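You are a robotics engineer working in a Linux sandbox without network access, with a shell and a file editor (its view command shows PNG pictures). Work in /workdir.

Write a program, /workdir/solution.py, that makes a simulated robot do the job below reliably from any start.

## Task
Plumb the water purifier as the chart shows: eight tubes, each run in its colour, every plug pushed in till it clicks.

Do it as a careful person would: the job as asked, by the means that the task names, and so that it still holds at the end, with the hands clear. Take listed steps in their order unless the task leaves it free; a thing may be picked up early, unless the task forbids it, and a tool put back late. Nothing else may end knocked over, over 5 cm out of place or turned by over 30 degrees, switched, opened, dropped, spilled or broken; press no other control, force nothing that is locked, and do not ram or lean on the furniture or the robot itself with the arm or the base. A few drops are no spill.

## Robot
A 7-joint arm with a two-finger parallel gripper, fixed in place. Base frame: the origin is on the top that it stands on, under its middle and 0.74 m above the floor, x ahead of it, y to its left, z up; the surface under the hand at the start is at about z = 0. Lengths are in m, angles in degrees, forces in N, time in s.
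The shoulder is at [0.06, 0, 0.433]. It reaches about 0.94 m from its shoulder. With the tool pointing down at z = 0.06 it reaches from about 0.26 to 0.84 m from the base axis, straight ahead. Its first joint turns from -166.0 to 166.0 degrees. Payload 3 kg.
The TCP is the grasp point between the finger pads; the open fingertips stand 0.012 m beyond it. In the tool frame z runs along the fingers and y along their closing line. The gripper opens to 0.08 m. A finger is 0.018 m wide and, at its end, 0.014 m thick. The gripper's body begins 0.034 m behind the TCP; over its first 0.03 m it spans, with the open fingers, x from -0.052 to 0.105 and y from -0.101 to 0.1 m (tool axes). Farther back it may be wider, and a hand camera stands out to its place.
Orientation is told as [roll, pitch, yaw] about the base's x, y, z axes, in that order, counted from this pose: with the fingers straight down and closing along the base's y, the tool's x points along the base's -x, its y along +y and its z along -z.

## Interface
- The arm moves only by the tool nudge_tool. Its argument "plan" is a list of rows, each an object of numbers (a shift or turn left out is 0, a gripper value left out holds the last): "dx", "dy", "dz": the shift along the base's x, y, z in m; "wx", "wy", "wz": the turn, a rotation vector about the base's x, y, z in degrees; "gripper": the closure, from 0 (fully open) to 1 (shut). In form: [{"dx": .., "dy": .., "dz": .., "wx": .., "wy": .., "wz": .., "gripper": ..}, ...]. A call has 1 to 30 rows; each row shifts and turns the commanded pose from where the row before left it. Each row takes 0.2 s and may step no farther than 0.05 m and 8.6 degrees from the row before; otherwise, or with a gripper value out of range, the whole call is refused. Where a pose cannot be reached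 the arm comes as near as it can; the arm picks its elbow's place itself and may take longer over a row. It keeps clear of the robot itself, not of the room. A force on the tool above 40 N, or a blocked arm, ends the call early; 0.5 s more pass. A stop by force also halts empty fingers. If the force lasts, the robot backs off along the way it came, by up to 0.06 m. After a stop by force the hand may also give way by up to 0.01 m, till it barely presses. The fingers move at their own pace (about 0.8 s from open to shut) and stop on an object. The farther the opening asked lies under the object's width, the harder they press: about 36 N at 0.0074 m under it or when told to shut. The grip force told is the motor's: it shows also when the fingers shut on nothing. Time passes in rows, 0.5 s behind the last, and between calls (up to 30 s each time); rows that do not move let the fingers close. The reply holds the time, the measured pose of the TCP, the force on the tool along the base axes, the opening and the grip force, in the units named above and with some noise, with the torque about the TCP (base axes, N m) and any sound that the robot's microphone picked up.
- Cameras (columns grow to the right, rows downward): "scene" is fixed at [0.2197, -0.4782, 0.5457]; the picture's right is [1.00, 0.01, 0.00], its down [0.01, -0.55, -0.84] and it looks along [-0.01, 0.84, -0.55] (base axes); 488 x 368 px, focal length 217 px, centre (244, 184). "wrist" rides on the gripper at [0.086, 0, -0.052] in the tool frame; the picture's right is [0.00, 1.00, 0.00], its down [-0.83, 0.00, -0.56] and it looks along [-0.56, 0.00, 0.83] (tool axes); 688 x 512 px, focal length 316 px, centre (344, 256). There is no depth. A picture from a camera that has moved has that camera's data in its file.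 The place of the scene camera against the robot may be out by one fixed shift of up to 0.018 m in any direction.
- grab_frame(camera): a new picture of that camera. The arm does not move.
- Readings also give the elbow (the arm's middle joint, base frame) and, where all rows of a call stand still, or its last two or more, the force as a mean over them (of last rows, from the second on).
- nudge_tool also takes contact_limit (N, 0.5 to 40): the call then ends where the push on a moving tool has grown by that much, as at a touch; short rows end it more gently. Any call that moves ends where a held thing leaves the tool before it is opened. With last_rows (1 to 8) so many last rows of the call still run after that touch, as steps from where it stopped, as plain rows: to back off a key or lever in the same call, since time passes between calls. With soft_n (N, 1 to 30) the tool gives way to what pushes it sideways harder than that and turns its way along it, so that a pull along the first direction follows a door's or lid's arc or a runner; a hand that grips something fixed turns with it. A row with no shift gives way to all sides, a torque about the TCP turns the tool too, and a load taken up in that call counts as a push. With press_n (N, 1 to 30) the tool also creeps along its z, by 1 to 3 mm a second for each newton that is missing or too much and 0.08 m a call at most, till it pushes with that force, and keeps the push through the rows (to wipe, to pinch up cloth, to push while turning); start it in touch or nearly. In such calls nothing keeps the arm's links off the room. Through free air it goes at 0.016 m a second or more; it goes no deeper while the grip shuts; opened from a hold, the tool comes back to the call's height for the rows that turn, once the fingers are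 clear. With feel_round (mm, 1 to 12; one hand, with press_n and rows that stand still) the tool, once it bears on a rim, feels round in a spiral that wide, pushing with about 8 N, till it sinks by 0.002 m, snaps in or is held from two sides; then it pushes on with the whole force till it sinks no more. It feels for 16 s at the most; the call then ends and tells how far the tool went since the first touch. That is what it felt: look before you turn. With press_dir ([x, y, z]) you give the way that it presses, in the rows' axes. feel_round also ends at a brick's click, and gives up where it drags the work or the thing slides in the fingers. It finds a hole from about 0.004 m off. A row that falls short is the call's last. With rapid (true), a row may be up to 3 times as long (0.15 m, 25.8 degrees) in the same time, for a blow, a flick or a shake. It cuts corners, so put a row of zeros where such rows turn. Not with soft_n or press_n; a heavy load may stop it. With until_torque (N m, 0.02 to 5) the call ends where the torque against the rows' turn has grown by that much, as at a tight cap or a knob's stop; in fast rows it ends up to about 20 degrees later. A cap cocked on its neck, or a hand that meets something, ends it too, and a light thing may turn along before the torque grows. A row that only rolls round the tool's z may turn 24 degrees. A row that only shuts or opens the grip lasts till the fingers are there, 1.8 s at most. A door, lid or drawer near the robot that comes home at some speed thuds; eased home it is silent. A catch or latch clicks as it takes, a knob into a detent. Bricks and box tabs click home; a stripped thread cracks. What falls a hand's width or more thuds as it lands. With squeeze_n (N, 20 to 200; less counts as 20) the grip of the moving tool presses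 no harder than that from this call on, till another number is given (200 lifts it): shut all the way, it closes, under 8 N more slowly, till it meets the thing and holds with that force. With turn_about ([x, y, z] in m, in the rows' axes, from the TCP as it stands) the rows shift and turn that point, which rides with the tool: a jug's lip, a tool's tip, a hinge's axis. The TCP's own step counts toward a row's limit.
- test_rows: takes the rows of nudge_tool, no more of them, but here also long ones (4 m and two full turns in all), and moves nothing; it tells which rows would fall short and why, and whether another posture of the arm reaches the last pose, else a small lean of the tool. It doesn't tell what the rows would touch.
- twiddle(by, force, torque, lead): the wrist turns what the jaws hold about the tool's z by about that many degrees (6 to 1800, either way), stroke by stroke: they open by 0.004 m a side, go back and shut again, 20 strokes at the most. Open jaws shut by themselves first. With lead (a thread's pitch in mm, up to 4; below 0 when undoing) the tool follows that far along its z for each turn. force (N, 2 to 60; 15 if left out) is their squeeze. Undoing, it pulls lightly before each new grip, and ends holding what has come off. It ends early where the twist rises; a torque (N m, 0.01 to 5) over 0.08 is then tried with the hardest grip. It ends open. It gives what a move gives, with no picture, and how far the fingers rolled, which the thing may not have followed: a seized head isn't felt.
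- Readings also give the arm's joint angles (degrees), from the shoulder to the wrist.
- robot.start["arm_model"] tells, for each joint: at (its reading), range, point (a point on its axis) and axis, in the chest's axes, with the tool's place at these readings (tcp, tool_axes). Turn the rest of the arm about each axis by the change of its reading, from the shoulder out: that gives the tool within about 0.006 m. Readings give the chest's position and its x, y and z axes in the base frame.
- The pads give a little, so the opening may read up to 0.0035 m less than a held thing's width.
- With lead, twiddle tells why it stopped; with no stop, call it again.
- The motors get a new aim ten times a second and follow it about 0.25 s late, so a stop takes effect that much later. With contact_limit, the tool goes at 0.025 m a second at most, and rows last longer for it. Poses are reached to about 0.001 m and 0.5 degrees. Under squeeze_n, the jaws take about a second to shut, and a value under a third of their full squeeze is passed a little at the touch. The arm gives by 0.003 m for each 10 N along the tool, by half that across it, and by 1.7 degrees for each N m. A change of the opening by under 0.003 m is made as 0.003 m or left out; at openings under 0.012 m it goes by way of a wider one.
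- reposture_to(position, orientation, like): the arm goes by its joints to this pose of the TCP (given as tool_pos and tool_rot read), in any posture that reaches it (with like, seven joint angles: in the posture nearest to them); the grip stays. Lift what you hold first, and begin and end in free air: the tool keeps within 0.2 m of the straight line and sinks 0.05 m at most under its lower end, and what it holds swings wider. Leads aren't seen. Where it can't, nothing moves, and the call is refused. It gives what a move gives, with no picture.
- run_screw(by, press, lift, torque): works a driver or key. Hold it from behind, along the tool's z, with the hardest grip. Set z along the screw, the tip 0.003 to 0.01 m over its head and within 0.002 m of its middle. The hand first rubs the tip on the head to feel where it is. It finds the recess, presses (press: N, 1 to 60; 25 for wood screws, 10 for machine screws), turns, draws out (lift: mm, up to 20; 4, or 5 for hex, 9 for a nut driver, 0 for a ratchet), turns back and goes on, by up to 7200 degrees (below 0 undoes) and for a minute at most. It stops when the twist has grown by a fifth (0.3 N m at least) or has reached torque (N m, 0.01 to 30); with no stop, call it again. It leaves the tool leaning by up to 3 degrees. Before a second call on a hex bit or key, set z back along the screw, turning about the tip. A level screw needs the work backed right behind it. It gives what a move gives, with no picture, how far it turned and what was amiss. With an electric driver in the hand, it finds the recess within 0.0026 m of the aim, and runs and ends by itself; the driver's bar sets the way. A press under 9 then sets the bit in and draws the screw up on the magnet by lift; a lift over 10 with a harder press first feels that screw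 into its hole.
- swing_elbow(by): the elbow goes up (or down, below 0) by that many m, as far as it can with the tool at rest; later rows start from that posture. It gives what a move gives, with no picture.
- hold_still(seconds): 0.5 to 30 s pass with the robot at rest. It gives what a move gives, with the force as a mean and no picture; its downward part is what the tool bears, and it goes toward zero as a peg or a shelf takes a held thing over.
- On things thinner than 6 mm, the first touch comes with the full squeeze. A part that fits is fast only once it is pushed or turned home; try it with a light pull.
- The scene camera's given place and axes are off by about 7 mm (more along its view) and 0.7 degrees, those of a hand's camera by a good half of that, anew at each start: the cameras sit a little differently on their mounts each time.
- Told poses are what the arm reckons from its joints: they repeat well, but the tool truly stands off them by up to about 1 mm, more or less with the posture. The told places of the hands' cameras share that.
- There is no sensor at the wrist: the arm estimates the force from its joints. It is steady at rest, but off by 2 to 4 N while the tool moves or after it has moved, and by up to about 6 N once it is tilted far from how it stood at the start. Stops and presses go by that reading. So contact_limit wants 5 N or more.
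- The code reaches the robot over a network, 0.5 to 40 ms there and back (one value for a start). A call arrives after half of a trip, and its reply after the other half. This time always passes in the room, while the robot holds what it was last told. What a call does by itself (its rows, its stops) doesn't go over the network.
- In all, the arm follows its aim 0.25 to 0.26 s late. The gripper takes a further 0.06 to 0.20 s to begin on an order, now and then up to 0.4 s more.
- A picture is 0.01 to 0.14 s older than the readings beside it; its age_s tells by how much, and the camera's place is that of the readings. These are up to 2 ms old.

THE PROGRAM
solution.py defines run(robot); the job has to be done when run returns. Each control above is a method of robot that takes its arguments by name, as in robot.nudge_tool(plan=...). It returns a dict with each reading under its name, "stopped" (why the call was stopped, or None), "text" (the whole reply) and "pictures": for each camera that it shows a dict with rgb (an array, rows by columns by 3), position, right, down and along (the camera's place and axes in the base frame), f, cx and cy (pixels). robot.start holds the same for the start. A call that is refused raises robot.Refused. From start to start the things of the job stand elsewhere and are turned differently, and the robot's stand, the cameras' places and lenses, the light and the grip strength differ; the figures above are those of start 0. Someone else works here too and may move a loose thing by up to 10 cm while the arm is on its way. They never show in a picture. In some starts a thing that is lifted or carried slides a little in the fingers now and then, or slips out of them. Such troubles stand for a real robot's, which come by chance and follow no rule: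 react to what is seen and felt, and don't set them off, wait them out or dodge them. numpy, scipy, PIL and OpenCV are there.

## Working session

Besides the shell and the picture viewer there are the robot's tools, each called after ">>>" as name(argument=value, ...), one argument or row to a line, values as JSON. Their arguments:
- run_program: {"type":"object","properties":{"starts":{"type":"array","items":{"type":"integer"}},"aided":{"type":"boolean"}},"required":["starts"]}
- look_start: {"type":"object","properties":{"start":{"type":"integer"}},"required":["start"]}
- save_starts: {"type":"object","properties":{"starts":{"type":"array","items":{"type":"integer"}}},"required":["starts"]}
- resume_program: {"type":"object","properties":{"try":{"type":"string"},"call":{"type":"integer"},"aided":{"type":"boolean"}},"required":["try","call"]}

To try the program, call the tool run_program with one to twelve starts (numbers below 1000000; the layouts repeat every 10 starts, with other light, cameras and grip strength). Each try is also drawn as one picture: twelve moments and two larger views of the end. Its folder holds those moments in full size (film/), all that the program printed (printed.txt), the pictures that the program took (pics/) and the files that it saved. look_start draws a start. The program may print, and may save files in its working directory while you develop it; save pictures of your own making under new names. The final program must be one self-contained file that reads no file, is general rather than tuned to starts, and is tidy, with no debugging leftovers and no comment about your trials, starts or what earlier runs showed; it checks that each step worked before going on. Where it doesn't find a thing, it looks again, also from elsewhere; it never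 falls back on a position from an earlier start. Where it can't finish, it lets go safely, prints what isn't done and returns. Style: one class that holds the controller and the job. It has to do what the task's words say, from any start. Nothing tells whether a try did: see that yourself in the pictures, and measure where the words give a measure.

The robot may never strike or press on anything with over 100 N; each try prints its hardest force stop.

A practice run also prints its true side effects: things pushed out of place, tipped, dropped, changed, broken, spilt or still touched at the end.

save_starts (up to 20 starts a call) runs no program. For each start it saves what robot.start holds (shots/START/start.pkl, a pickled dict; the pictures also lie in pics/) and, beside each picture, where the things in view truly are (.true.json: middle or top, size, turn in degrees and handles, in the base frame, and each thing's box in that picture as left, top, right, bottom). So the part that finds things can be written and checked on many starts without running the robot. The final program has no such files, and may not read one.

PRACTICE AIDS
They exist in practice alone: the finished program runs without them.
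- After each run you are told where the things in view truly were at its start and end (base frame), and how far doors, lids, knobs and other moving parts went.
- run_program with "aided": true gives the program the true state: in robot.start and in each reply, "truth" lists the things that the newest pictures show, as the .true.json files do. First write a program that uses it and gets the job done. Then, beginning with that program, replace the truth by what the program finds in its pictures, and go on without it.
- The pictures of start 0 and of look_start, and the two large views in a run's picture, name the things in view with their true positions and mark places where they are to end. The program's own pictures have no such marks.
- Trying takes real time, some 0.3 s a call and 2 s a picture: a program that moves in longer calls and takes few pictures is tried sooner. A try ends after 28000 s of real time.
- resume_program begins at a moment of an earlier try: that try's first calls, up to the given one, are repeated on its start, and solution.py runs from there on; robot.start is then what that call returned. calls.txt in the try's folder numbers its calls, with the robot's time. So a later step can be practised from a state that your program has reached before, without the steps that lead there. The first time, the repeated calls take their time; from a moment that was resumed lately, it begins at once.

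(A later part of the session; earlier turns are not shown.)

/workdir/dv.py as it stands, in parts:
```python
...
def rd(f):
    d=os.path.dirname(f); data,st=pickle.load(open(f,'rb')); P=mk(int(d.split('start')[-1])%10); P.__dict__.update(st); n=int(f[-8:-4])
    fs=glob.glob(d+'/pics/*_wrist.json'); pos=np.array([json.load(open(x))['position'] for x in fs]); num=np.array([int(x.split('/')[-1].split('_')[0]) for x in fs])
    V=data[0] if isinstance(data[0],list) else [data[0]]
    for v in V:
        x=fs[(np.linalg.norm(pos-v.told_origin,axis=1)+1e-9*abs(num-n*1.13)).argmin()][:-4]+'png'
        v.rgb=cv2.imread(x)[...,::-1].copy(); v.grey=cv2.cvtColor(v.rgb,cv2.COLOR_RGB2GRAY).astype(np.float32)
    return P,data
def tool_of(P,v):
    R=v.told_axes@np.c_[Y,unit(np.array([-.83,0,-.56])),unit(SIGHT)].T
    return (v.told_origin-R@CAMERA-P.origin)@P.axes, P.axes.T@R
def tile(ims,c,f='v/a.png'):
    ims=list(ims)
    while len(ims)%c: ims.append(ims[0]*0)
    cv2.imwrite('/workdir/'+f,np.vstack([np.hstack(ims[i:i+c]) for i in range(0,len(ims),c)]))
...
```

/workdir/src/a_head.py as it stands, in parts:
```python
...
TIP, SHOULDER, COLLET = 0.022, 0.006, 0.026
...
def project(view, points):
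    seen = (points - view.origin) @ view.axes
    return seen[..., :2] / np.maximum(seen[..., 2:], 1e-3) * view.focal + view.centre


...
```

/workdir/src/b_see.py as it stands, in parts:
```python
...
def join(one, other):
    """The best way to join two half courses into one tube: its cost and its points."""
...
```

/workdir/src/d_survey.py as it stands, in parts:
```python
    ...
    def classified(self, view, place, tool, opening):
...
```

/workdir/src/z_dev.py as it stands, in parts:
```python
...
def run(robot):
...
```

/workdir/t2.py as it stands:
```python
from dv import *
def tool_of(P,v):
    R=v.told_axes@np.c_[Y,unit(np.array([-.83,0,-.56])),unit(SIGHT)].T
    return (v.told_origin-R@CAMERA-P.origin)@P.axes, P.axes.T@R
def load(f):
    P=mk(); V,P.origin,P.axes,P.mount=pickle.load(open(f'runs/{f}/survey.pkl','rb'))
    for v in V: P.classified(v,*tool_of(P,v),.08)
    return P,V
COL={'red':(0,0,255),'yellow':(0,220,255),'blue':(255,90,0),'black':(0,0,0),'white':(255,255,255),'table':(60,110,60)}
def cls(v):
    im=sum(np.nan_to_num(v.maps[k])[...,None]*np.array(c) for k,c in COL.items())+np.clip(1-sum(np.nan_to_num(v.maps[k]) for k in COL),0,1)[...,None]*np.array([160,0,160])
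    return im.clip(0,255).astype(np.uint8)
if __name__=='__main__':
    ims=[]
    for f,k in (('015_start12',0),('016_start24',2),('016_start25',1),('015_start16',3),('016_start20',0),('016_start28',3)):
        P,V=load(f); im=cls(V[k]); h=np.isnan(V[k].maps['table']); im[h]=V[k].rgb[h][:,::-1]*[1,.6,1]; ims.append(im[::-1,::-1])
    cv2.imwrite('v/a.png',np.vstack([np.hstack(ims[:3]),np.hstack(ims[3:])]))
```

```bash
cd /workdir; cat > lg.py <<'E'
import sys,re,glob
# compact log: one line per step
for d in sorted(glob.glob('/workdir/runs/'+sys.argv[1])):
    print('#####',d.split('/')[-1]); out=[]; cur=None; ref=0
    for l in open(d+'/log.txt'):
        l=l.strip(); w=l.split()
        if not w: continue
        if w[0]=='==': cur=[f"{w[-1]:>4} {w[1][:3]}>{w[3]} n{w[5]} c{w[7]} l{w[9]}"]; out.append(cur)
        elif w[0]=='refused': ref+=1
        elif w[0] in('search','study','frame'): pass
        elif cur is None: print(l[:150])
        elif w[0]=='relook': m=re.findall(r'-?[\d.]+',l); cur.append('@%.3f,%.3f,%.0f,%.0f°'%(float(m[0]),float(m[1]),float(m[2])*1000,float(m[3])))
        elif w[0]=='grasp': cur.append(f'g{w[1]}/{w[4]}/{w[6]}')
        elif w[0]=='down': pass
        elif w[0]=='sight': m=re.findall(r'\[([^\]]*)\]',l); cur.append('S(%s)'%','.join(m[2].split()[i] for i in (0,2,4)))
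        elif w[0]=='enter': cur.append('e'+w[3])
        elif w[0]=='push': cur.append(('OK' if w[1]=='True' else 'no')+f"({w[2]},{w[3]},{re.findall(r'-?[0-9.]+',l.split('[')[1])[0]})")
        elif w[0]=='relocate': m=re.findall(r'-?[\d.]+',l); cur.append('MOVE %.3f,%.3f,%.0f,%.0f° st%s c%s to %s,%s sp%s'%(float(m[0]),float(m[1]),float(m[2])*1000,float(m[3]),m[5],m[7],m[8],m[9],m[11]))
        else: cur.append('|'+l[:110])
    a,b=(map(int,sys.argv[2].split(':')) if len(sys.argv)>2 else (0,99))
    for c in out[a:b]:
        if len(sys.argv)>3 and len(c)==6 and c[-1].startswith('OK'): continue
        print(' '.join(c))
    print('steps',len(out),'refused',ref)
E
python3 lg.py '022_start33'; python3 lg.py 022_start31
```

```text
##### 022_start33
  59 blu>13 n16 c38 l1.0 @-0.108,0.206,7,335° g0.02/0/22 S(19.3,-9.1,0.4) e8.1 OK(1.2,16.9,-30.5)
 113 blu>9 n16 c38 l0.99 MOVE -0.109,0.020,11,73° st0.116 c2.02 to -0.13,-0.135 sp-93
 153 blu>9 n16 c38 l0.96 MOVE -0.096,-0.176,8,348° st0.116 c3.85 to -0.09,-0.15 sp12
 187 blu>9 n16 c42 l0.97 MOVE -0.094,-0.185,8,342° st0.143 c3.74 to -0.11,-0.15 sp-2
 222 blu>9 n15 c13 l0.99 MOVE -0.099,-0.219,8,335° st0.116 c2.88 to -0.11,-0.165 sp13 |TROUBLE2 a move was stopped (the force on the tool passed its limit at 44 N (the readings are from after the s
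 264 blu>9 n16 c9 l0.87 MOVE -0.078,-0.243,8,311° st0.089 c1.51 to -0.07,-0.18 sp49
 301 blu>9 n16 c26 l0.99 @-0.078,-0.191,8,345° g0.0/0/22 S(20.3,-8.4,0.) e7.7 OK(2.5,17.3,-30.8)
 349 blu>12 n16 c41 l0.99 @-0.081,-0.333,9,26° g0.0/0/22 |TROUBLE the port is out of reach
 379 blu>15 n16 c42 l0.99 @-0.062,-0.378,8,23° g0.0/0/22 S(18.,-3.3,7.8) S(19.,-7.4,-0.2) S(18.,-3.8,7.6) e-0.2 e-0.3 e-0.4 e-0.4 e-0.3 S(18.5,-7.4,-0.3) S(19.,-13.7,-14.4) S(19.3,-7.3,-0.3) e7.8 no(-0.3,9.6,-8.7) OK(3.4,15.5,-25.5)
 464 blu>12 n16 c39 l0.97 @-0.023,-0.301,7,3° g0.27/0/22 |TROUBLE the port is out of reach
 494 blu>12 n16 c41 l0.97 @-0.023,-0.300,8,4° g0.31/0/22 |TROUBLE the port is out of reach
 524 blu>12 n16 c40 l0.97 MOVE -0.023,-0.299,8,4° st0.044 c0.72 to -0.09,-0.15 sp-4
 560 blu>12 n16 c41 l1.0 @-0.078,-0.188,29,44° g0.0/0/21 S(17.4,-7.2,-1.) e8.0 OK(1.6,16.9,-28.4)
 605 red>0 n16 c22 l0.73 MOVE -0.132,0.101,13,343° st0.107 c1.68 to -0.11,0.195 sp17
 637 yel>1 n16 c40 l0.98 @-0.169,0.218,8,67° g1.43/10/22 S(16.2,-6.3,0.7) S(17.7,-8.2,-3.1) e8.0 OK(4.9,15.0,-27.)
 692 yel>5 n16 c40 l1.0 @-0.038,0.213,8,335° g0.16/10/22 S(19.9,-7.1,0.7) e3.4 e6.5 OK(0.4,17.2,-27.6)
 746 red>2 n16 c38 l1.0 @-0.128,0.087,8,338° g0.0/0/22 S(20.,-8.4,0.4) e7.1 OK(1.9,17.7,-22.9)
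 790 red>0 n16 c36 l0.94 MOVE -0.019,0.229,7,325° st0.143 c2.22 to -0.11,0.345 sp35
 823 red>0 n16 c41 l1.0 @-0.080,0.199,7,319° g0.0/0/22 |TROUBLE it slipped out of the fingers
 855 red>0 n16 c40 l1.0 @-0.084,0.189,8,315° g0.0/0/22 |TROUBLE it slipped out of the fingers
 886 red>0 n16 c38 l0.99 MOVE -0.084,0.190,7,315° st0.044 c0.81 to -0.11,0.345 sp45 |TROUBLE carrying was stopped (stopped in row 2: the force on the tool changed by as much as was asked; the com |open again 1
 922 red>0 n16 c39 l0.91 MOVE -0.117,0.220,8,281° st0.008 c1.64 to -0.15,0.315 sp79
 960 red>0 n16 c39 l0.97 MOVE -0.094,0.209,8,354° st0.071 c2.07 to -0.11,0.315 sp6
 993 red>0 n16 c39 l1.0 @-0.139,0.240,8,317° g0.0/0/22 S(18.2,-1.2,13.1) S(18.6,0.8,18.1) S(18.9,-3.7,8.5) e1.0 e1.1 e0.9 e0.8 e0.8 S(19.6,-5.7,4.8) S(19.5,0.7,18.1) S(25.3,2.6,5.6) e7.4 no(0.8,8.6,-34.4) no(6.8,25.1,1.2) no(5.8,24.2,-3.3) |TROUBLE the plug did not click
1078 red>0 n16 c40 l1.0 @-0.083,0.297,31,8° g2.83/-30/28 S(23.4,1.5,10.3) S(24.2,1.5,10.6) e6.7 no(-5.8,10.3,-4.) OK(6.6,17.3,-16.1)
1135 yel>1 n16 c39 l1.0 @-0.047,0.235,8,13° g0.0/0/22 S(19.8,-6.8,1.7) e6.8 OK(0.3,17.7,-22.1)
1177 yel>4 n16 c29 l0.83 MOVE -0.072,-0.088,8,9° st0.053 c1.98 to -0.11,0.075 sp-9 |TROUBLE carrying was stopped (stopped in row 2: the force on the tool changed by as much as was asked; the com
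1209 yel>3 n16 c41 l0.96 MOVE -0.087,-0.008,7,330° st0.089 c1.4 to -0.11,0.045 sp30
1242 yel>3 n16 c39 l0.99 @-0.110,0.039,8,-6° g0.0/0/22 S(19.1,-8.,0.3) e6.5 OK(1.7,17.0,-27.7)
1286 yel>6 n16 c39 l0.97 @-0.124,0.055,7,297° g0.0/0/22 S(18.2,-7.8,0.3) e8.3 no(-0.2,11.4,-7.1) OK(5.8,16.9,-22.4)
1341 bla>7 n16 c20 l0.82 MOVE -0.068,-0.051,8,350° st0.062 c1.25 to -0.11,-0.015 sp10
1372 bla>7 n16 c27 l0.94 @-0.105,-0.008,9,6° g0.0/0/22 S(19.4,-10.,-4.1) S(19.6,-1.5,15.5) S(19.1,-8.,-0.3) e7.4 OK(1.2,16.1,-31.8)
1421 bla>10 n16 c19 l0.79 MOVE -0.043,-0.081,8,334° st0.107 c1.64 to -0.07,-0.15 sp26
1455 bla>10 n16 c26 l0.92 MOVE -0.086,-0.110,9,338° st0.098 c1.58 to -0.09,-0.15 sp22
1491 bla>10 n16 c27 l0.93 MOVE -0.138,-0.162,8,318° st0.143 c2.46 to -0.15,-0.03 sp42
steps 35 refused 0
##### 022_start31
  34 blu>13 n16 c39 l0.97 @-0.141,0.201,7,332° g0.02/0/21 S(18.8,-5.1,2.1) S(19.1,-9.3,-5.8) S(18.4,-6.,0.3) e0.6 e0.9 e0.7 e0.7 e0.5 S(18.9,-8.8,-5.6) S(18.4,-5.6,1.6) S(19.5,-9.3,-5.8) e8.7 OK(9.5,17.3,-35.6)
 121 blu>9 n16 c37 l0.94 MOVE -0.201,0.021,14,88° st0.089 c2.21 to -0.07,-0.12 sp-88 |TROUBLE something was under the hand
 153 blu>9 n16 c35 l0.9 MOVE -0.202,0.022,13,88° st0.008 c2.42 to -0.07,-0.12 sp-88
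 197 blu>9 n16 c17 l0.97 MOVE -0.071,-0.109,8,38° st0.008 c3.89 to -0.09,-0.105 sp-18 |TROUBLE it slipped out of the fingers
 229 blu>9 n16 c4 l0.97 MOVE -0.065,-0.106,8,42° st0.008 c4.42 to -0.09,-0.105 sp-22 |TROUBLE something was under the hand
 260 blu>9 n16 c39 l0.97 MOVE -0.065,-0.106,8,42° st0.008 c4.74 to -0.09,-0.105 sp-22 |TROUBLE something was under the hand
 289 blu>9 n16 c6 l0.97 MOVE -0.065,-0.106,8,41° st0.008 c5.67 to -0.09,-0.105 sp-21
 324 blu>9 n16 c35 l0.97 MOVE -0.040,-0.121,8,25° st0.062 c1.64 to -0.07,-0.135 sp-25
 362 blu>9 n16 c7 l0.93 MOVE -0.090,-0.095,8,47° st0.044 c1.45 to -0.09,-0.105 sp-27
 399 blu>9 n16 c6 l0.89 MOVE -0.102,-0.091,9,53° st0.044 c0.87 to -0.09,-0.105 sp-53 |TROUBLE carrying was stopped (stopped in row 1: the force on the tool changed by as much as was asked; the com
 438 blu>9 n16 c39 l0.98 MOVE -0.068,-0.142,8,40° st0.08 c2.99 to -0.07,-0.15 sp-60 |TROUBLE something was under the hand
 468 blu>9 n16 c37 l0.98 MOVE -0.069,-0.142,8,39° st0.08 c3.21 to -0.07,-0.15 sp-9
 501 blu>9 n16 c39 l0.98 MOVE -0.072,-0.137,8,39° st0.08 c1.97 to -0.07,-0.135 sp-59 |TROUBLE carrying was stopped (stopped in row 2: the force on the tool changed by as much as was asked; the com
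 538 blu>9 n16 c7 l0.98 MOVE -0.056,-0.157,8,15° st0.008 c0.59 to -0.09,-0.105 sp-15
 573 blu>9 n16 c2 l0.95 MOVE -0.072,-0.248,8,333° st0.044 c0.75 to -0.09,-0.405 sp27
 610 blu>9 n16 c11 l0.98 MOVE -0.103,-0.163,9,40° st0.062 c2.97 to -0.07,-0.24 sp-60
 648 blu>9 n15 c14 l0.96 MOVE -0.044,-0.218,9,-1° st0.053 c1.0 to -0.09,-0.15 sp-19
 681 blu>9 n15 c34 l0.98 @-0.076,-0.104,8,28° g0.22/0/21 S(22.,-9.6,-2.3) S(20.7,-9.3,-2.4) e7.9 OK(5.8,16.1,-32.8)
 732 blu>11 n15 c0 l1.0 @-0.086,-0.340,8,348° |TROUBLE no way was found to move the plug |TROUBLE2 the arm found no way along the row |TROUBLE2 the arm found no way along the row |TROUBLE2 the arm found no way along the row |TROUBLE2 the arm found no way along the row |TROUBLE2 the arm found no way along the row |TROUBLE2 the arm found no way along the row |TROUBLE2 the arm found no way along the row |TROUBLE2 the arm found no way along the row |TROUBLE2 the arm found no way along the row |TROUBLE2 the arm found no way along the row |TROUBLE2 the arm found no way along the row |TROUBLE2 the arm found no way along the row |TROUBLE2 the arm found no way along the row |TROUBLE2 the arm found no way along the row |TROUBLE2 the arm found no way along the row |TROUBLE2 the arm found no way along the row |TROUBLE2 the arm found no way along the row
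steps 19 refused 0
```

```bash
cd /workdir; sed -i "s/else: cur.append('|'+l\[:110\])/elif len(cur)<25 and cur[-1]!='|'+l[:48].replace('TROUBLE','T'): cur.append('|'+l[:48].replace('TROUBLE','T'))/" lg.py; python3 lg.py '022_start29'; python3 lg.py 022_start55; cat t4.py
```

```text
##### 022_start29
  46 blu>13 n16 c41 l0.95 @-0.051,0.268,7,2° g0.0/0/22 S(20.6,-9.5,0.3) e6.7 OK(1.7,18.0,-28.2)
  95 blu>9 n16 c34 l0.93 MOVE -0.150,0.070,8,86° st0.008 c3.3 to -0.11,-0.045 sp-106
 135 blu>9 n16 c41 l0.91 MOVE -0.023,-0.202,7,337° st0.116 c1.75 to -0.07,-0.345 sp23
 173 blu>9 n16 c41 l0.99 MOVE -0.189,-0.314,10,210° st0.134 c2.34 to -0.09,-0.375 sp150
 220 blu>9 n16 c42 l0.94 MOVE -0.079,-0.315,10,347° st0.08 c1.56 to -0.09,-0.375 sp13
 255 blu>9 n16 c7 l0.98 MOVE -0.081,-0.230,8,31° st0.179 c3.98 to -0.13,-0.39 sp-31 |T carrying was stopped (stopped in row 2: 
 297 blu>9 n15 c0 l0 MOVE -0.153,-0.262,3,-37° st0.044 c6.23 to -0.13,-0.39 sp37 |T something was under the hand
 325 blu>9 n15 c0 l0 |T no way was found to move the plug
 340 blu>9 n15 c0 l0 MOVE -0.152,-0.265,3,-39° st0.044 c6.97 to -0.09,-0.36 sp39 |T something was under the hand
 367 blu>9 n15 c0 l0.82 MOVE -0.147,-0.277,8,-4° st0.008 c5.11 to -0.09,-0.36 sp4 |T something was under the hand
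 395 blu>9 n15 c0 l0 |T no way was found to move the plug
 410 blu>9 n15 c0 l0 MOVE -0.145,-0.261,3,-31° st0.044 c5.43 to -0.09,-0.36 sp31 |T a move was stopped (stopped in row 3: th
 433 blu>9 n15 c0 l0 |T no way was found to move the plug
 448 blu>9 n15 c0 l0 MOVE -0.347,-0.325,3,-80° st0.206 c10.81 to -0.09,-0.36 sp80 |T something was under the hand
 473 blu>9 n15 c0 l0 MOVE -0.156,-0.260,3,-38° st0.044 c6.61 to -0.13,-0.39 sp38 |T something was under the hand
 501 blu>9 n15 c0 l0 MOVE -0.145,-0.259,3,-28° st0.044 c6.09 to -0.09,-0.36 sp28 |T something was under the hand
 528 blu>9 n14 c0 l0 |T no way was found to move the plug
 543 blu>9 n15 c0 l0 MOVE -0.137,-0.266,3,-29° st0.053 c5.39 to -0.09,-0.36 sp29 |T a move was stopped (stopped in row 2: th
 573 blu>9 n15 c0 l0 MOVE -0.157,-0.259,3,-37° st0.215 c7.81 to -0.13,-0.39 sp37 |T carrying was stopped (stopped in row 2: 
 608 blu>9 n16 c17 l0.9 MOVE -0.058,-0.243,11,44° st0.215 c3.69 to -0.11,-0.405 sp-44 |T carrying was stopped (stopped in row 2: 
 641 blu>9 n15 c0 l0 MOVE -0.329,-0.234,-4,60° st0.215 c5.45 to -0.13,-0.39 sp-60 |T the fingers closed to 0.0084 m
 670 blu>9 n16 c25 l0.98 MOVE -0.058,-0.245,7,39° st0.134 c5.83 to -0.11,-0.405 sp-39 |T something was under the hand
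 698 blu>9 n15 c0 l0 MOVE -0.329,-0.232,3,58° st0.188 c6.56 to -0.13,-0.375 sp-58
 735 blu>9 n15 c0 l0 MOVE -0.155,-0.477,3,-33° st0.044 c4.02 to -0.13,-0.42 sp33
 773 blu>9 n16 c29 l0.84 @-0.102,-0.418,33,288° |T the plug is not where it was
 797 blu>9 n16 c31 l0.61 @-0.101,-0.409,12,295° g0.31/0/29 S(15.9,-11.3,14.4) |T the plug does not show in the hand
 847 yel>4 n15 c40 l0.94 @-0.046,-0.128,7,351° g0.03/0/22 S(21.8,-9.,0.6) e7.2 OK(3.0,19.0,-31.9)
 893 yel>8 n15 c15 l0.91 MOVE -0.128,-0.089,9,291° st0.008 c1.71 to -0.11,0.09 sp49
 930 yel>8 n15 c40 l0.91 @-0.105,0.071,8,305° g0.78/0/22 S(19.4,-8.6,0.3) e8.0 OK(1.6,17.0,-31.4)
 981 yel>5 n15 c40 l0.95 @-0.050,0.369,10,-4° g0.01/0/22 S(22.5,-7.9,0.7) S(21.4,-7.8,0.7) e8.1 OK(2.3,19.9,-23.5)
1028 yel>1 n15 c40 l0.95 @-0.115,0.278,7,61° g0.0/0/22 S(20.5,-9.6,-0.) e8.3 OK(2.5,15.6,-30.5)
1076 blu>9 n15 c0 l0 MOVE -0.135,-0.261,3,-24° st0.053 c5.56 to -0.09,-0.18 sp24 |T a move was stopped (stopped in row 2: th
1104 blu>12 n15 c40 l0.97 @-0.038,-0.365,7,3° g0.0/0/22 S(20.2,-9.5,0.7) e8.3 OK(1.4,17.4,-26.2)
1150 blu>15 n15 c1 l0.96 MOVE -0.117,-0.369,8,328° st0.008 c0.17 to -0.11,-0.36 sp32
1184 blu>15 n15 c2 l0.82 MOVE -0.108,-0.363,7,324° st0.008 c0.27 to -0.11,-0.36 sp36
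1219 blu>15 n15 c20 l0.95 @-0.099,-0.362,8,320° g0.0/0/22 S(18.9,-9.5,-2.8) e7.6 OK(3.8,16.9,-28.6)
steps 36 refused 18
##### 022_start55
  58 blu>13 n16 c41 l0.99 @-0.061,0.193,8,20° g0.0/0/22 S(20.1,-8.8,-0.7) e6.7 OK(3.2,17.1,-26.7)
 112 blu>9 n16 c38 l0.94 @-0.174,-0.102,19,81° g0.82/20/19 S(22.6,-5.4,6.2) S(23.6,-5.6,6.5) e6.8 no(-2.7,11.7,-9.8) OK(5.5,17.2,-22.2)
 180 yel>5 n16 c42 l1.0 @-0.073,0.308,8,13° g0.0/0/22 S(20.6,-8.9,-0.) e8.0 OK(2.7,18.0,-28.4)
 233 yel>1 n16 c39 l0.99 @-0.108,0.279,8,58° g0.0/0/22 S(18.5,-7.3,0.2) e7.4 OK(0.6,18.3,-29.)
 290 blu>12 n16 c26 l0.96 @-0.117,-0.347,9,351° g0.22/0/22 S(19.6,-10.5,0.5) e6.1 OK(2.1,17.8,-23.1)
 340 blu>15 n16 c36 l0.99 @-0.100,-0.392,8,312° g0.0/0/22 S(19.7,-8.,0.2) e8.4 OK(1.4,16.3,-23.5)
 397 yel>4 n16 c21 l0.8 @-0.133,-0.096,8,347° g1.33/-20/22 S(23.4,-7.1,2.) S(24.2,-6.8,2.2) e8.3 OK(3.4,19.6,-25.)
 445 yel>8 n16 c21 l0.77 MOVE -0.129,-0.087,9,289° st0.071 c4.14 to -0.07,0.06 sp71
 487 yel>8 n16 c37 l0.94 @-0.034,0.011,8,330° g0.41/10/21 S(18.,-6.1,2.7) S(19.,-8.9,-4.1) S(19.5,-5.7,4.1) e0.9 e1.2 e0.8 e1.1 e0.7 S(18.9,-9.6,-4.3) S(19.,-9.3,-3.9) e7.9 OK(7.0,16.5,-32.9)
 577 blu>14 n16 c26 l0.9 @-0.090,-0.268,8,19° g1.6/30/22 S(19.5,-10.3,-0.1) e7.9 OK(2.7,15.9,-25.2)
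 632 blu>11 n16 c32 l0.91 MOVE -0.056,-0.197,8,34° st0.134 c6.49 to -0.09,-0.165 sp-34 |T carrying was stopped (stopped in row 2: 
 670 blu>11 n16 c33 l0.91 MOVE -0.046,-0.195,8,31° st0.197 c3.92 to -0.09,-0.165 sp-31 |open again 14
 711 blu>14 n16 c31 l0.97 @-0.120,-0.287,10,333° g0.57/0/17 S(18.6,-1.,12.4) S(19.8,-5.9,2.1) S(19.6,-2.6,9.) e2.1 e2.0 e2.1 e1.9 e2.0 S(18.9,-2.9,8.6) S(19.6,-4.,5.7) S(18.4,2.3,18.7) e5.2 no(-20.9,-0.4,-0.1) no(6.3,25.3,-2.2) no(6.5,24.9,-1.6) |T the plug did not click
 817 blu>14 n16 c31 l0.97 @-0.023,-0.307,9,2° g0.0/0/21 |T the port is out of reach
 852 blu>14 n16 c25 l0.96 @-0.023,-0.307,9,2° g0.0/0/21 |T the port is out of reach
 892 red>0 n16 c34 l0.86 MOVE -0.153,0.014,9,309° st0.116 c1.91 to -0.09,0.21 sp51
 942 blu>14 n16 c28 l0.96 MOVE -0.022,-0.307,8,2° st0.044 c0.74 to -0.11,-0.39 sp-2
 979 blu>14 n16 c33 l0.98 @-0.108,-0.391,8,-2° g0.0/0/22 S(19.1,-8.5,-0.) e5.9 OK(1.8,16.4,-28.6)
1029 blu>11 n16 c35 l0.86 MOVE -0.022,-0.340,7,330° st0.143 c2.22 to -0.09,-0.165 sp30 |open again 12
1068 blu>11 n16 c0 l0.89 MOVE -0.153,-0.113,9,54° st0.098 c1.69 to -0.11,-0.18 sp-54
1108 blu>11 n16 c2 l0.95 MOVE -0.118,-0.156,9,29° st0.008 c0.22 to -0.09,-0.165 sp-29
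1146 blu>11 n16 c1 l0.98 MOVE -0.086,-0.165,9,19° st0.008 c0.22 to -0.09,-0.165 sp-19
1183 blu>11 n16 c1 l0.98 MOVE -0.087,-0.165,9,19° st0.008 c0.18 to -0.09,-0.165 sp-19
1220 blu>11 n16 c2 l0.98 MOVE -0.086,-0.164,8,20° st0.008 c0.2 to -0.09,-0.165 sp-20
1257 blu>11 n16 c0 l0.97 MOVE -0.085,-0.165,8,19° st0.008 c0.2 to -0.09,-0.165 sp-19
1294 blu>11 n16 c4 l0.98 MOVE -0.086,-0.164,8,19° st0.008 c0.19 to -0.09,-0.165 sp-19
1334 blu>11 n16 c2 l0.98 MOVE -0.086,-0.164,9,19° st0.008 c0.2 to -0.09,-0.165 sp-19
1373 blu>11 n16 c0 l0.97 MOVE -0.085,-0.164,9,19° st0.008 c0.15 to -0.09,-0.165 sp-19
1412 blu>11 n16 c2 l0.83 MOVE -0.085,-0.164,11,20° st0.008 c0.24 to -0.09,-0.165 sp-20
1450 blu>11 n16 c0 l0.98 MOVE -0.086,-0.165,8,19° st0.008 c0.2 to -0.09,-0.165 sp-19
1488 blu>11 n16 c3 l0.97 MOVE -0.087,-0.164,8,19° st0.008 c0.23 to -0.09,-0.165 sp-19
1525 blu>11 n16 c4 l0.98 MOVE -0.084,-0.165,9,19° st0.008 c0.21 to -0.09,-0.165 sp-19
1563 blu>11 n16 c1 l0.98 MOVE -0.087,-0.164,9,18° st0.008 c0.18 to -0.09,-0.165 sp-18
1602 blu>11 n16 c2 l0.98 MOVE -0.085,-0.164,8,20° st0.008 c0.18 to -0.09,-0.165 sp-20
1641 blu>11 n16 c3 l0.96 MOVE -0.085,-0.164,9,19° st0.008 c0.22 to -0.09,-0.165 sp-19
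1679 blu>11 n16 c4 l0.98 MOVE -0.086,-0.165,9,20° st0.008 c0.22 to -0.09,-0.165 sp-20
steps 36 refused 122
from t2 import *
import dv
def draw(v,pl):
    im=np.ascontiguousarray(v.rgb[::-1,::-1,::-1])
    f=lambda P:(np.array([687,511])-project(v,P)).round().astype(np.int32)
    for k,p in enumerate(pl):
        if p.course is not None: cv2.polylines(im,[f(p.course)],False,(255,0,255),1)
        a=f(np.array([p.centre+TIP*p.axis,p.centre-COLLET*p.axis])); cv2.line(im,tuple(a[0].tolist()),tuple(a[1].tolist()),(255,0,255),1); cv2.putText(im,str(k),tuple(a[0].tolist()),0,.5,(255,255,0),2)
    return im
if __name__=='__main__':
 for dv.BLUR,dv.B1,dv.B2 in ((2,.0003,.003),(1.5,.0003,.003),(3,.0003,.003),(2,.0003,.006),(2,.001,.003)):
  print(dv.BLUR,dv.B1,dv.B2)
  for f,vi in (('015_start12',2),('015_start16',3),('016_start20',0),('016_start24',2),('016_start25',1),('016_start28',3)):
    P,V=load(f); pl=find_plugs(V,[],P.random); t=time.time(); out=[]
    for c,n in (('yellow',3),('blue',3)):
        pair_up(V,[p for p in pl if p.colour==c],n)
    ix={id(p):k for k,p in enumerate(pl)}
    print(f[-2:],*[f'{k}-{ix[id(p.mate)]}:{p.cost:.0f}/{p.certainty:.0f}' for k,p in enumerate(pl) if p.mate and ix[id(p.mate)]>k],[k for k,p in enumerate(pl) if p.course is not None and not p.mate],'%.1f'%(time.time()-t))
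```

```bash
cd /workdir; cat > mo.py <<'E'
# top-down mosaic of surveys: mo.py RUN n1 n2 ... 
from dv import *
def mosaic(P,V,pl,s=1000,lines=True):
    xs=np.arange(.03,-.34,-1/s); ys=np.arange(.5,-.5,-1/s)
    G=np.stack(np.meshgrid(xs,ys,indexing='ij'),-1); G=np.concatenate([G,np.full(G.shape[:2]+(1,),.008)],-1)
    best=np.full(G.shape[:2],9.); im=np.zeros(G.shape[:2]+(3,),np.uint8)
    for v in V:
        p,R=tool_of(P,v); P.classified(v,p,R,.08)
        uv=project(v,G).astype(np.float32); ok=np.isfinite(cv2.remap(v.maps['table'],uv[...,0],uv[...,1],0,borderValue=np.nan))
        d=np.where(ok,np.linalg.norm((G-v.origin)[...,:2]*[.5,1],axis=-1),9); m=d<best; best[m]=d[m]
        im[m]=cv2.remap(v.rgb[...,::-1].copy(),uv[...,0],uv[...,1],1)[m]
    f=lambda Q:np.c_[(.5-Q[:,1])*s,(.03-Q[:,0])*s].round().astype(np.int32)
    for k,p in enumerate(pl):
        if lines and p.course is not None: cv2.polylines(im,[f(p.course)],False,(255,0,255),1)
        a=f(np.array([p.centre+TIP*p.axis])); cv2.putText(im,str(p.port) if p.port is not None else 'o',tuple(a[0].tolist()),0,.4,(255,255,0),1)
    return im
if __name__=='__main__':
    ims=[]; run=None
    for a in sys.argv[1:]:
        if '_' in a: run=a; continue
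        if a=='-': LN=False; continue
        fs=sorted(glob.glob(f'/workdir/runs/{run}/survey_*.pkl')); f=min(fs,key=lambda f:abs(int(f[-8:-4])-int(a)))
        P,(V,pl)=rd(f); im=mosaic(P,V,pl,lines=globals().get('LN',True)); cv2.putText(im,run[-2:]+':'+f[-8:-4],(5,360),0,.6,(255,255,255),2); ims.append(im)
    tile(ims,2 if len(ims)>3 else 1)
E
python3 mo.py 022_start33 - 59 113 222 605 790 855 1177 1491
```

```text
(no output)
```

View /workdir/v/a.png

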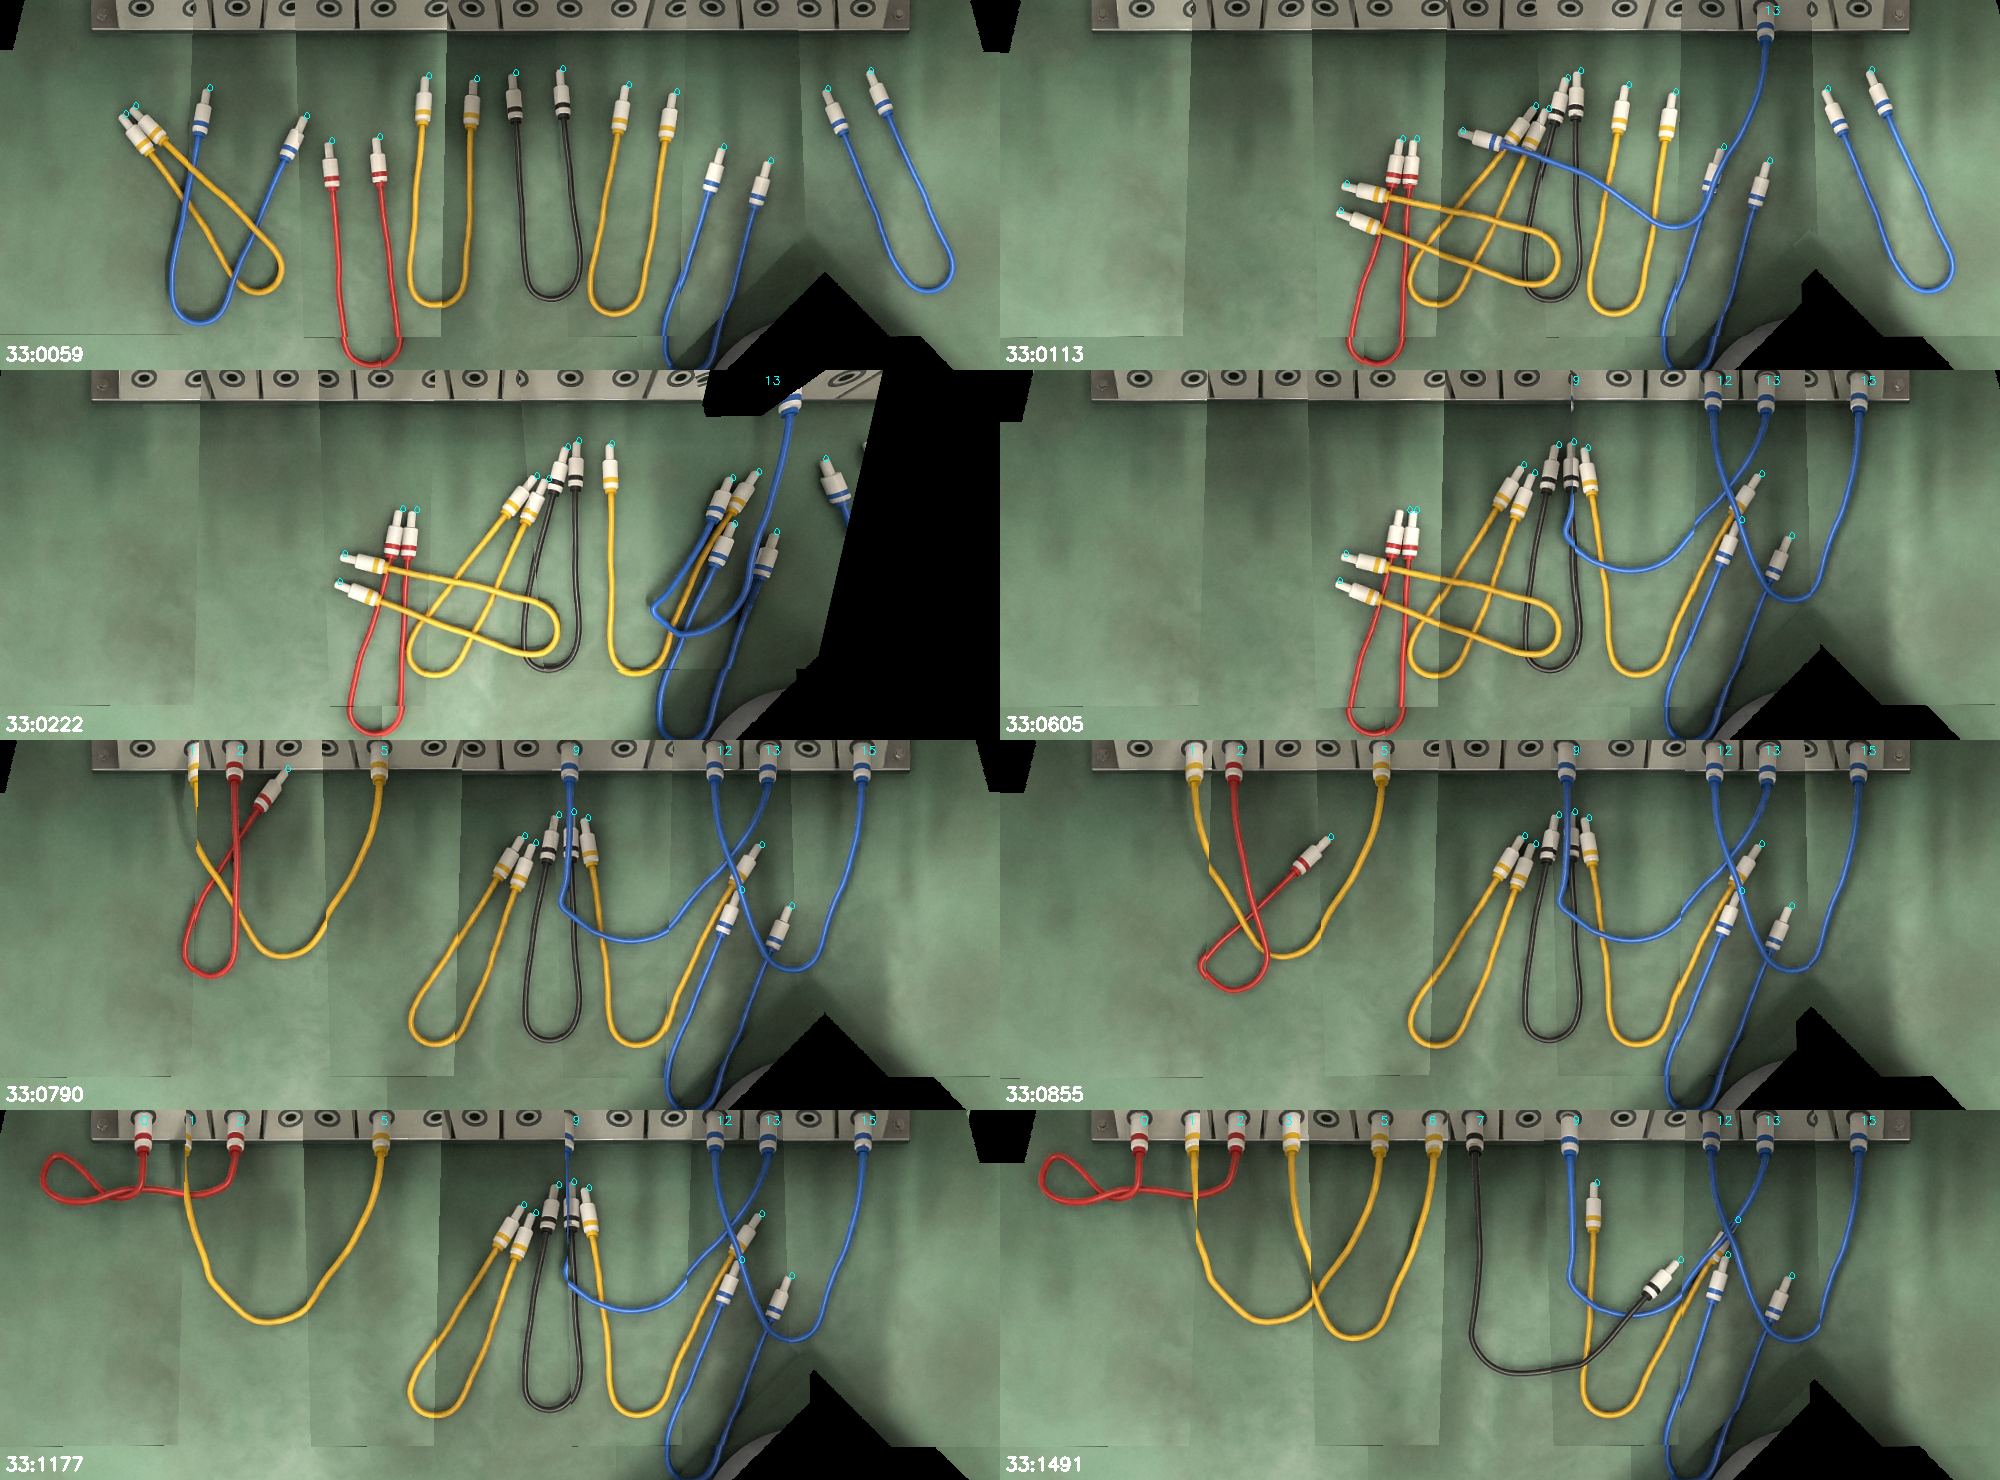

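```bash
cd /workdir; ls runs/022_start33/film | head -20; python3 - <<'E'
import cv2,numpy as np
ims=[cv2.imread(f'shots/{i}/pics/000_scene.png') if __import__('os').path.exists(f'shots/{i}/pics/000_scene.png') else None for i in (0,1,2,3,4,5,6,7,8,9)]
import pickle
ims=[pickle.load(open(f'shots/{i}/start.pkl','rb'))['pictures']['scene']['rgb'][...,::-1] for i in (0,1,2,3,5,6,7,8,9)]
ims=[cv2.resize(i,(488,368)) for i in ims]
cv2.imwrite('v/a.png',np.vstack([np.hstack(ims[k:k+3]) for k in (0,3,6)]))
E
```

```text
00_0s.png
01_47s.png
02_94s.png
03_172s.png
04_270s.png
05_428s.png
06_619s.png
07_765s.png
08_948s.png
09_1229s.png
10_1514s.png
11_1862s.png
```

View /workdir/v/a.png

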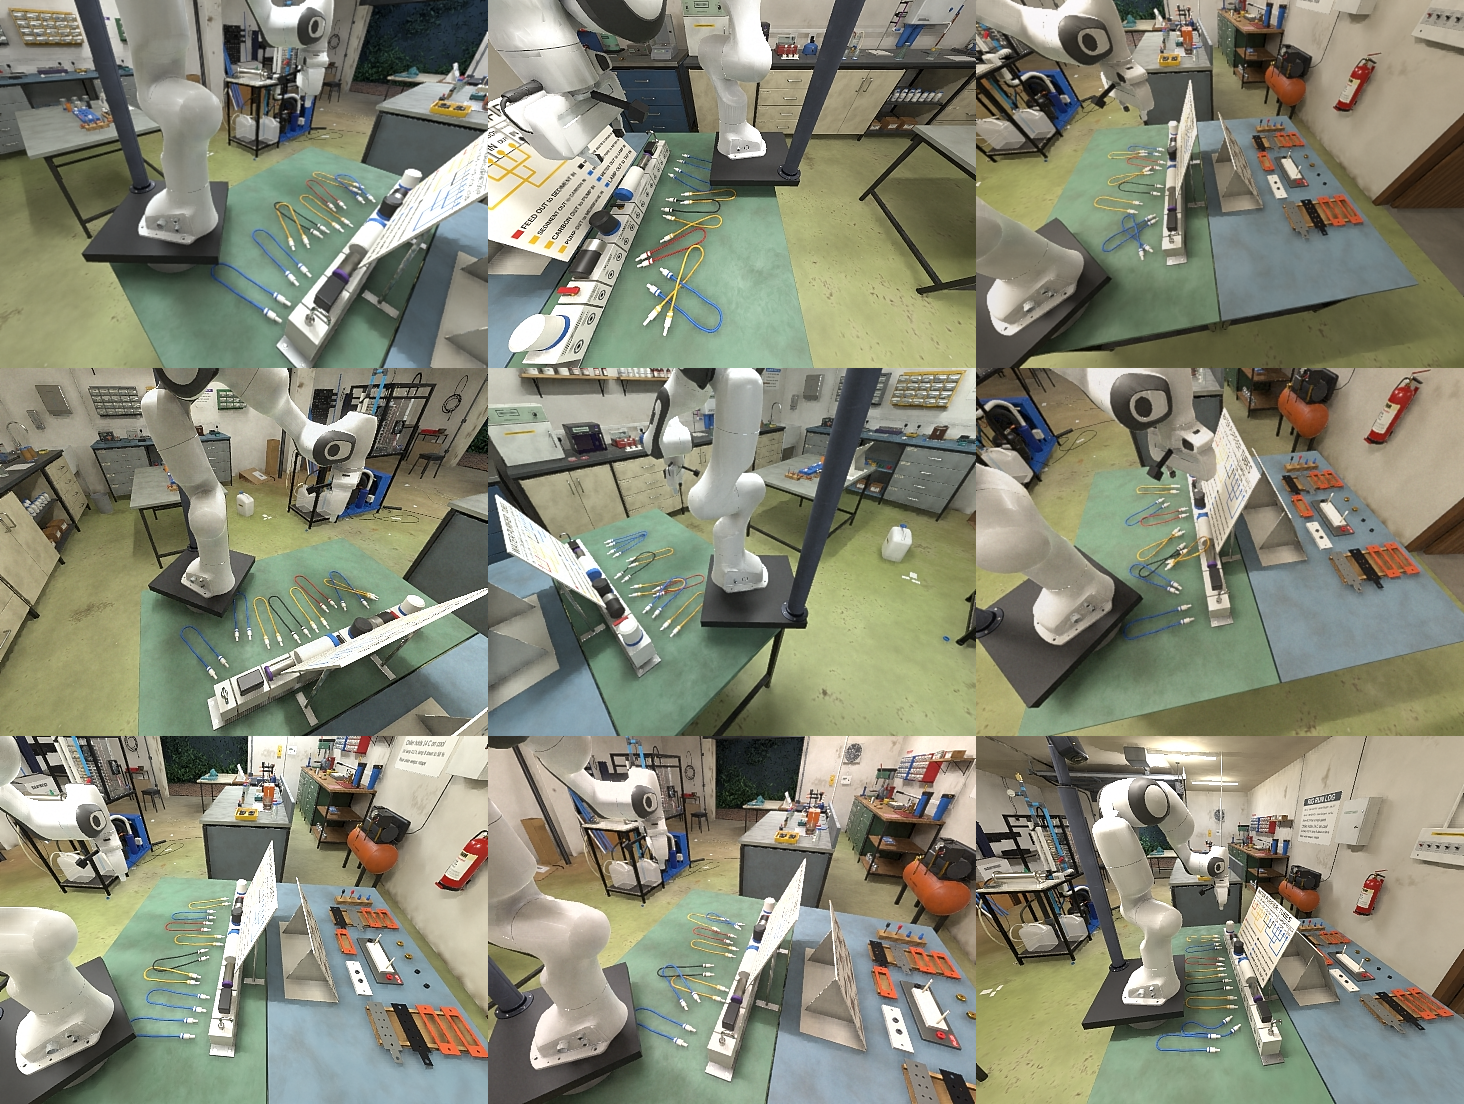

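```bash
cd /workdir; sed -i 's/def mosaic(P,V,pl,s=1000,lines=True):/def mosaic(P,V,pl,s=700,lines=True):/; s/xs=np.arange(.03,-.34,-1\/s); ys=np.arange(.5,-.5,-1\/s)/xs=np.arange(.03,-.47,-1\/s); ys=np.arange(.7,-.7,-1\/s)/; s/(.5-Q\[:,1\])/(.7-Q[:,1])/; s/(5,360)/(5,20)/' mo.py; python3 mo.py - 022_start33 59 022_start29 46 022_start55 58 022_start31 34
```

```text
(no output)
```

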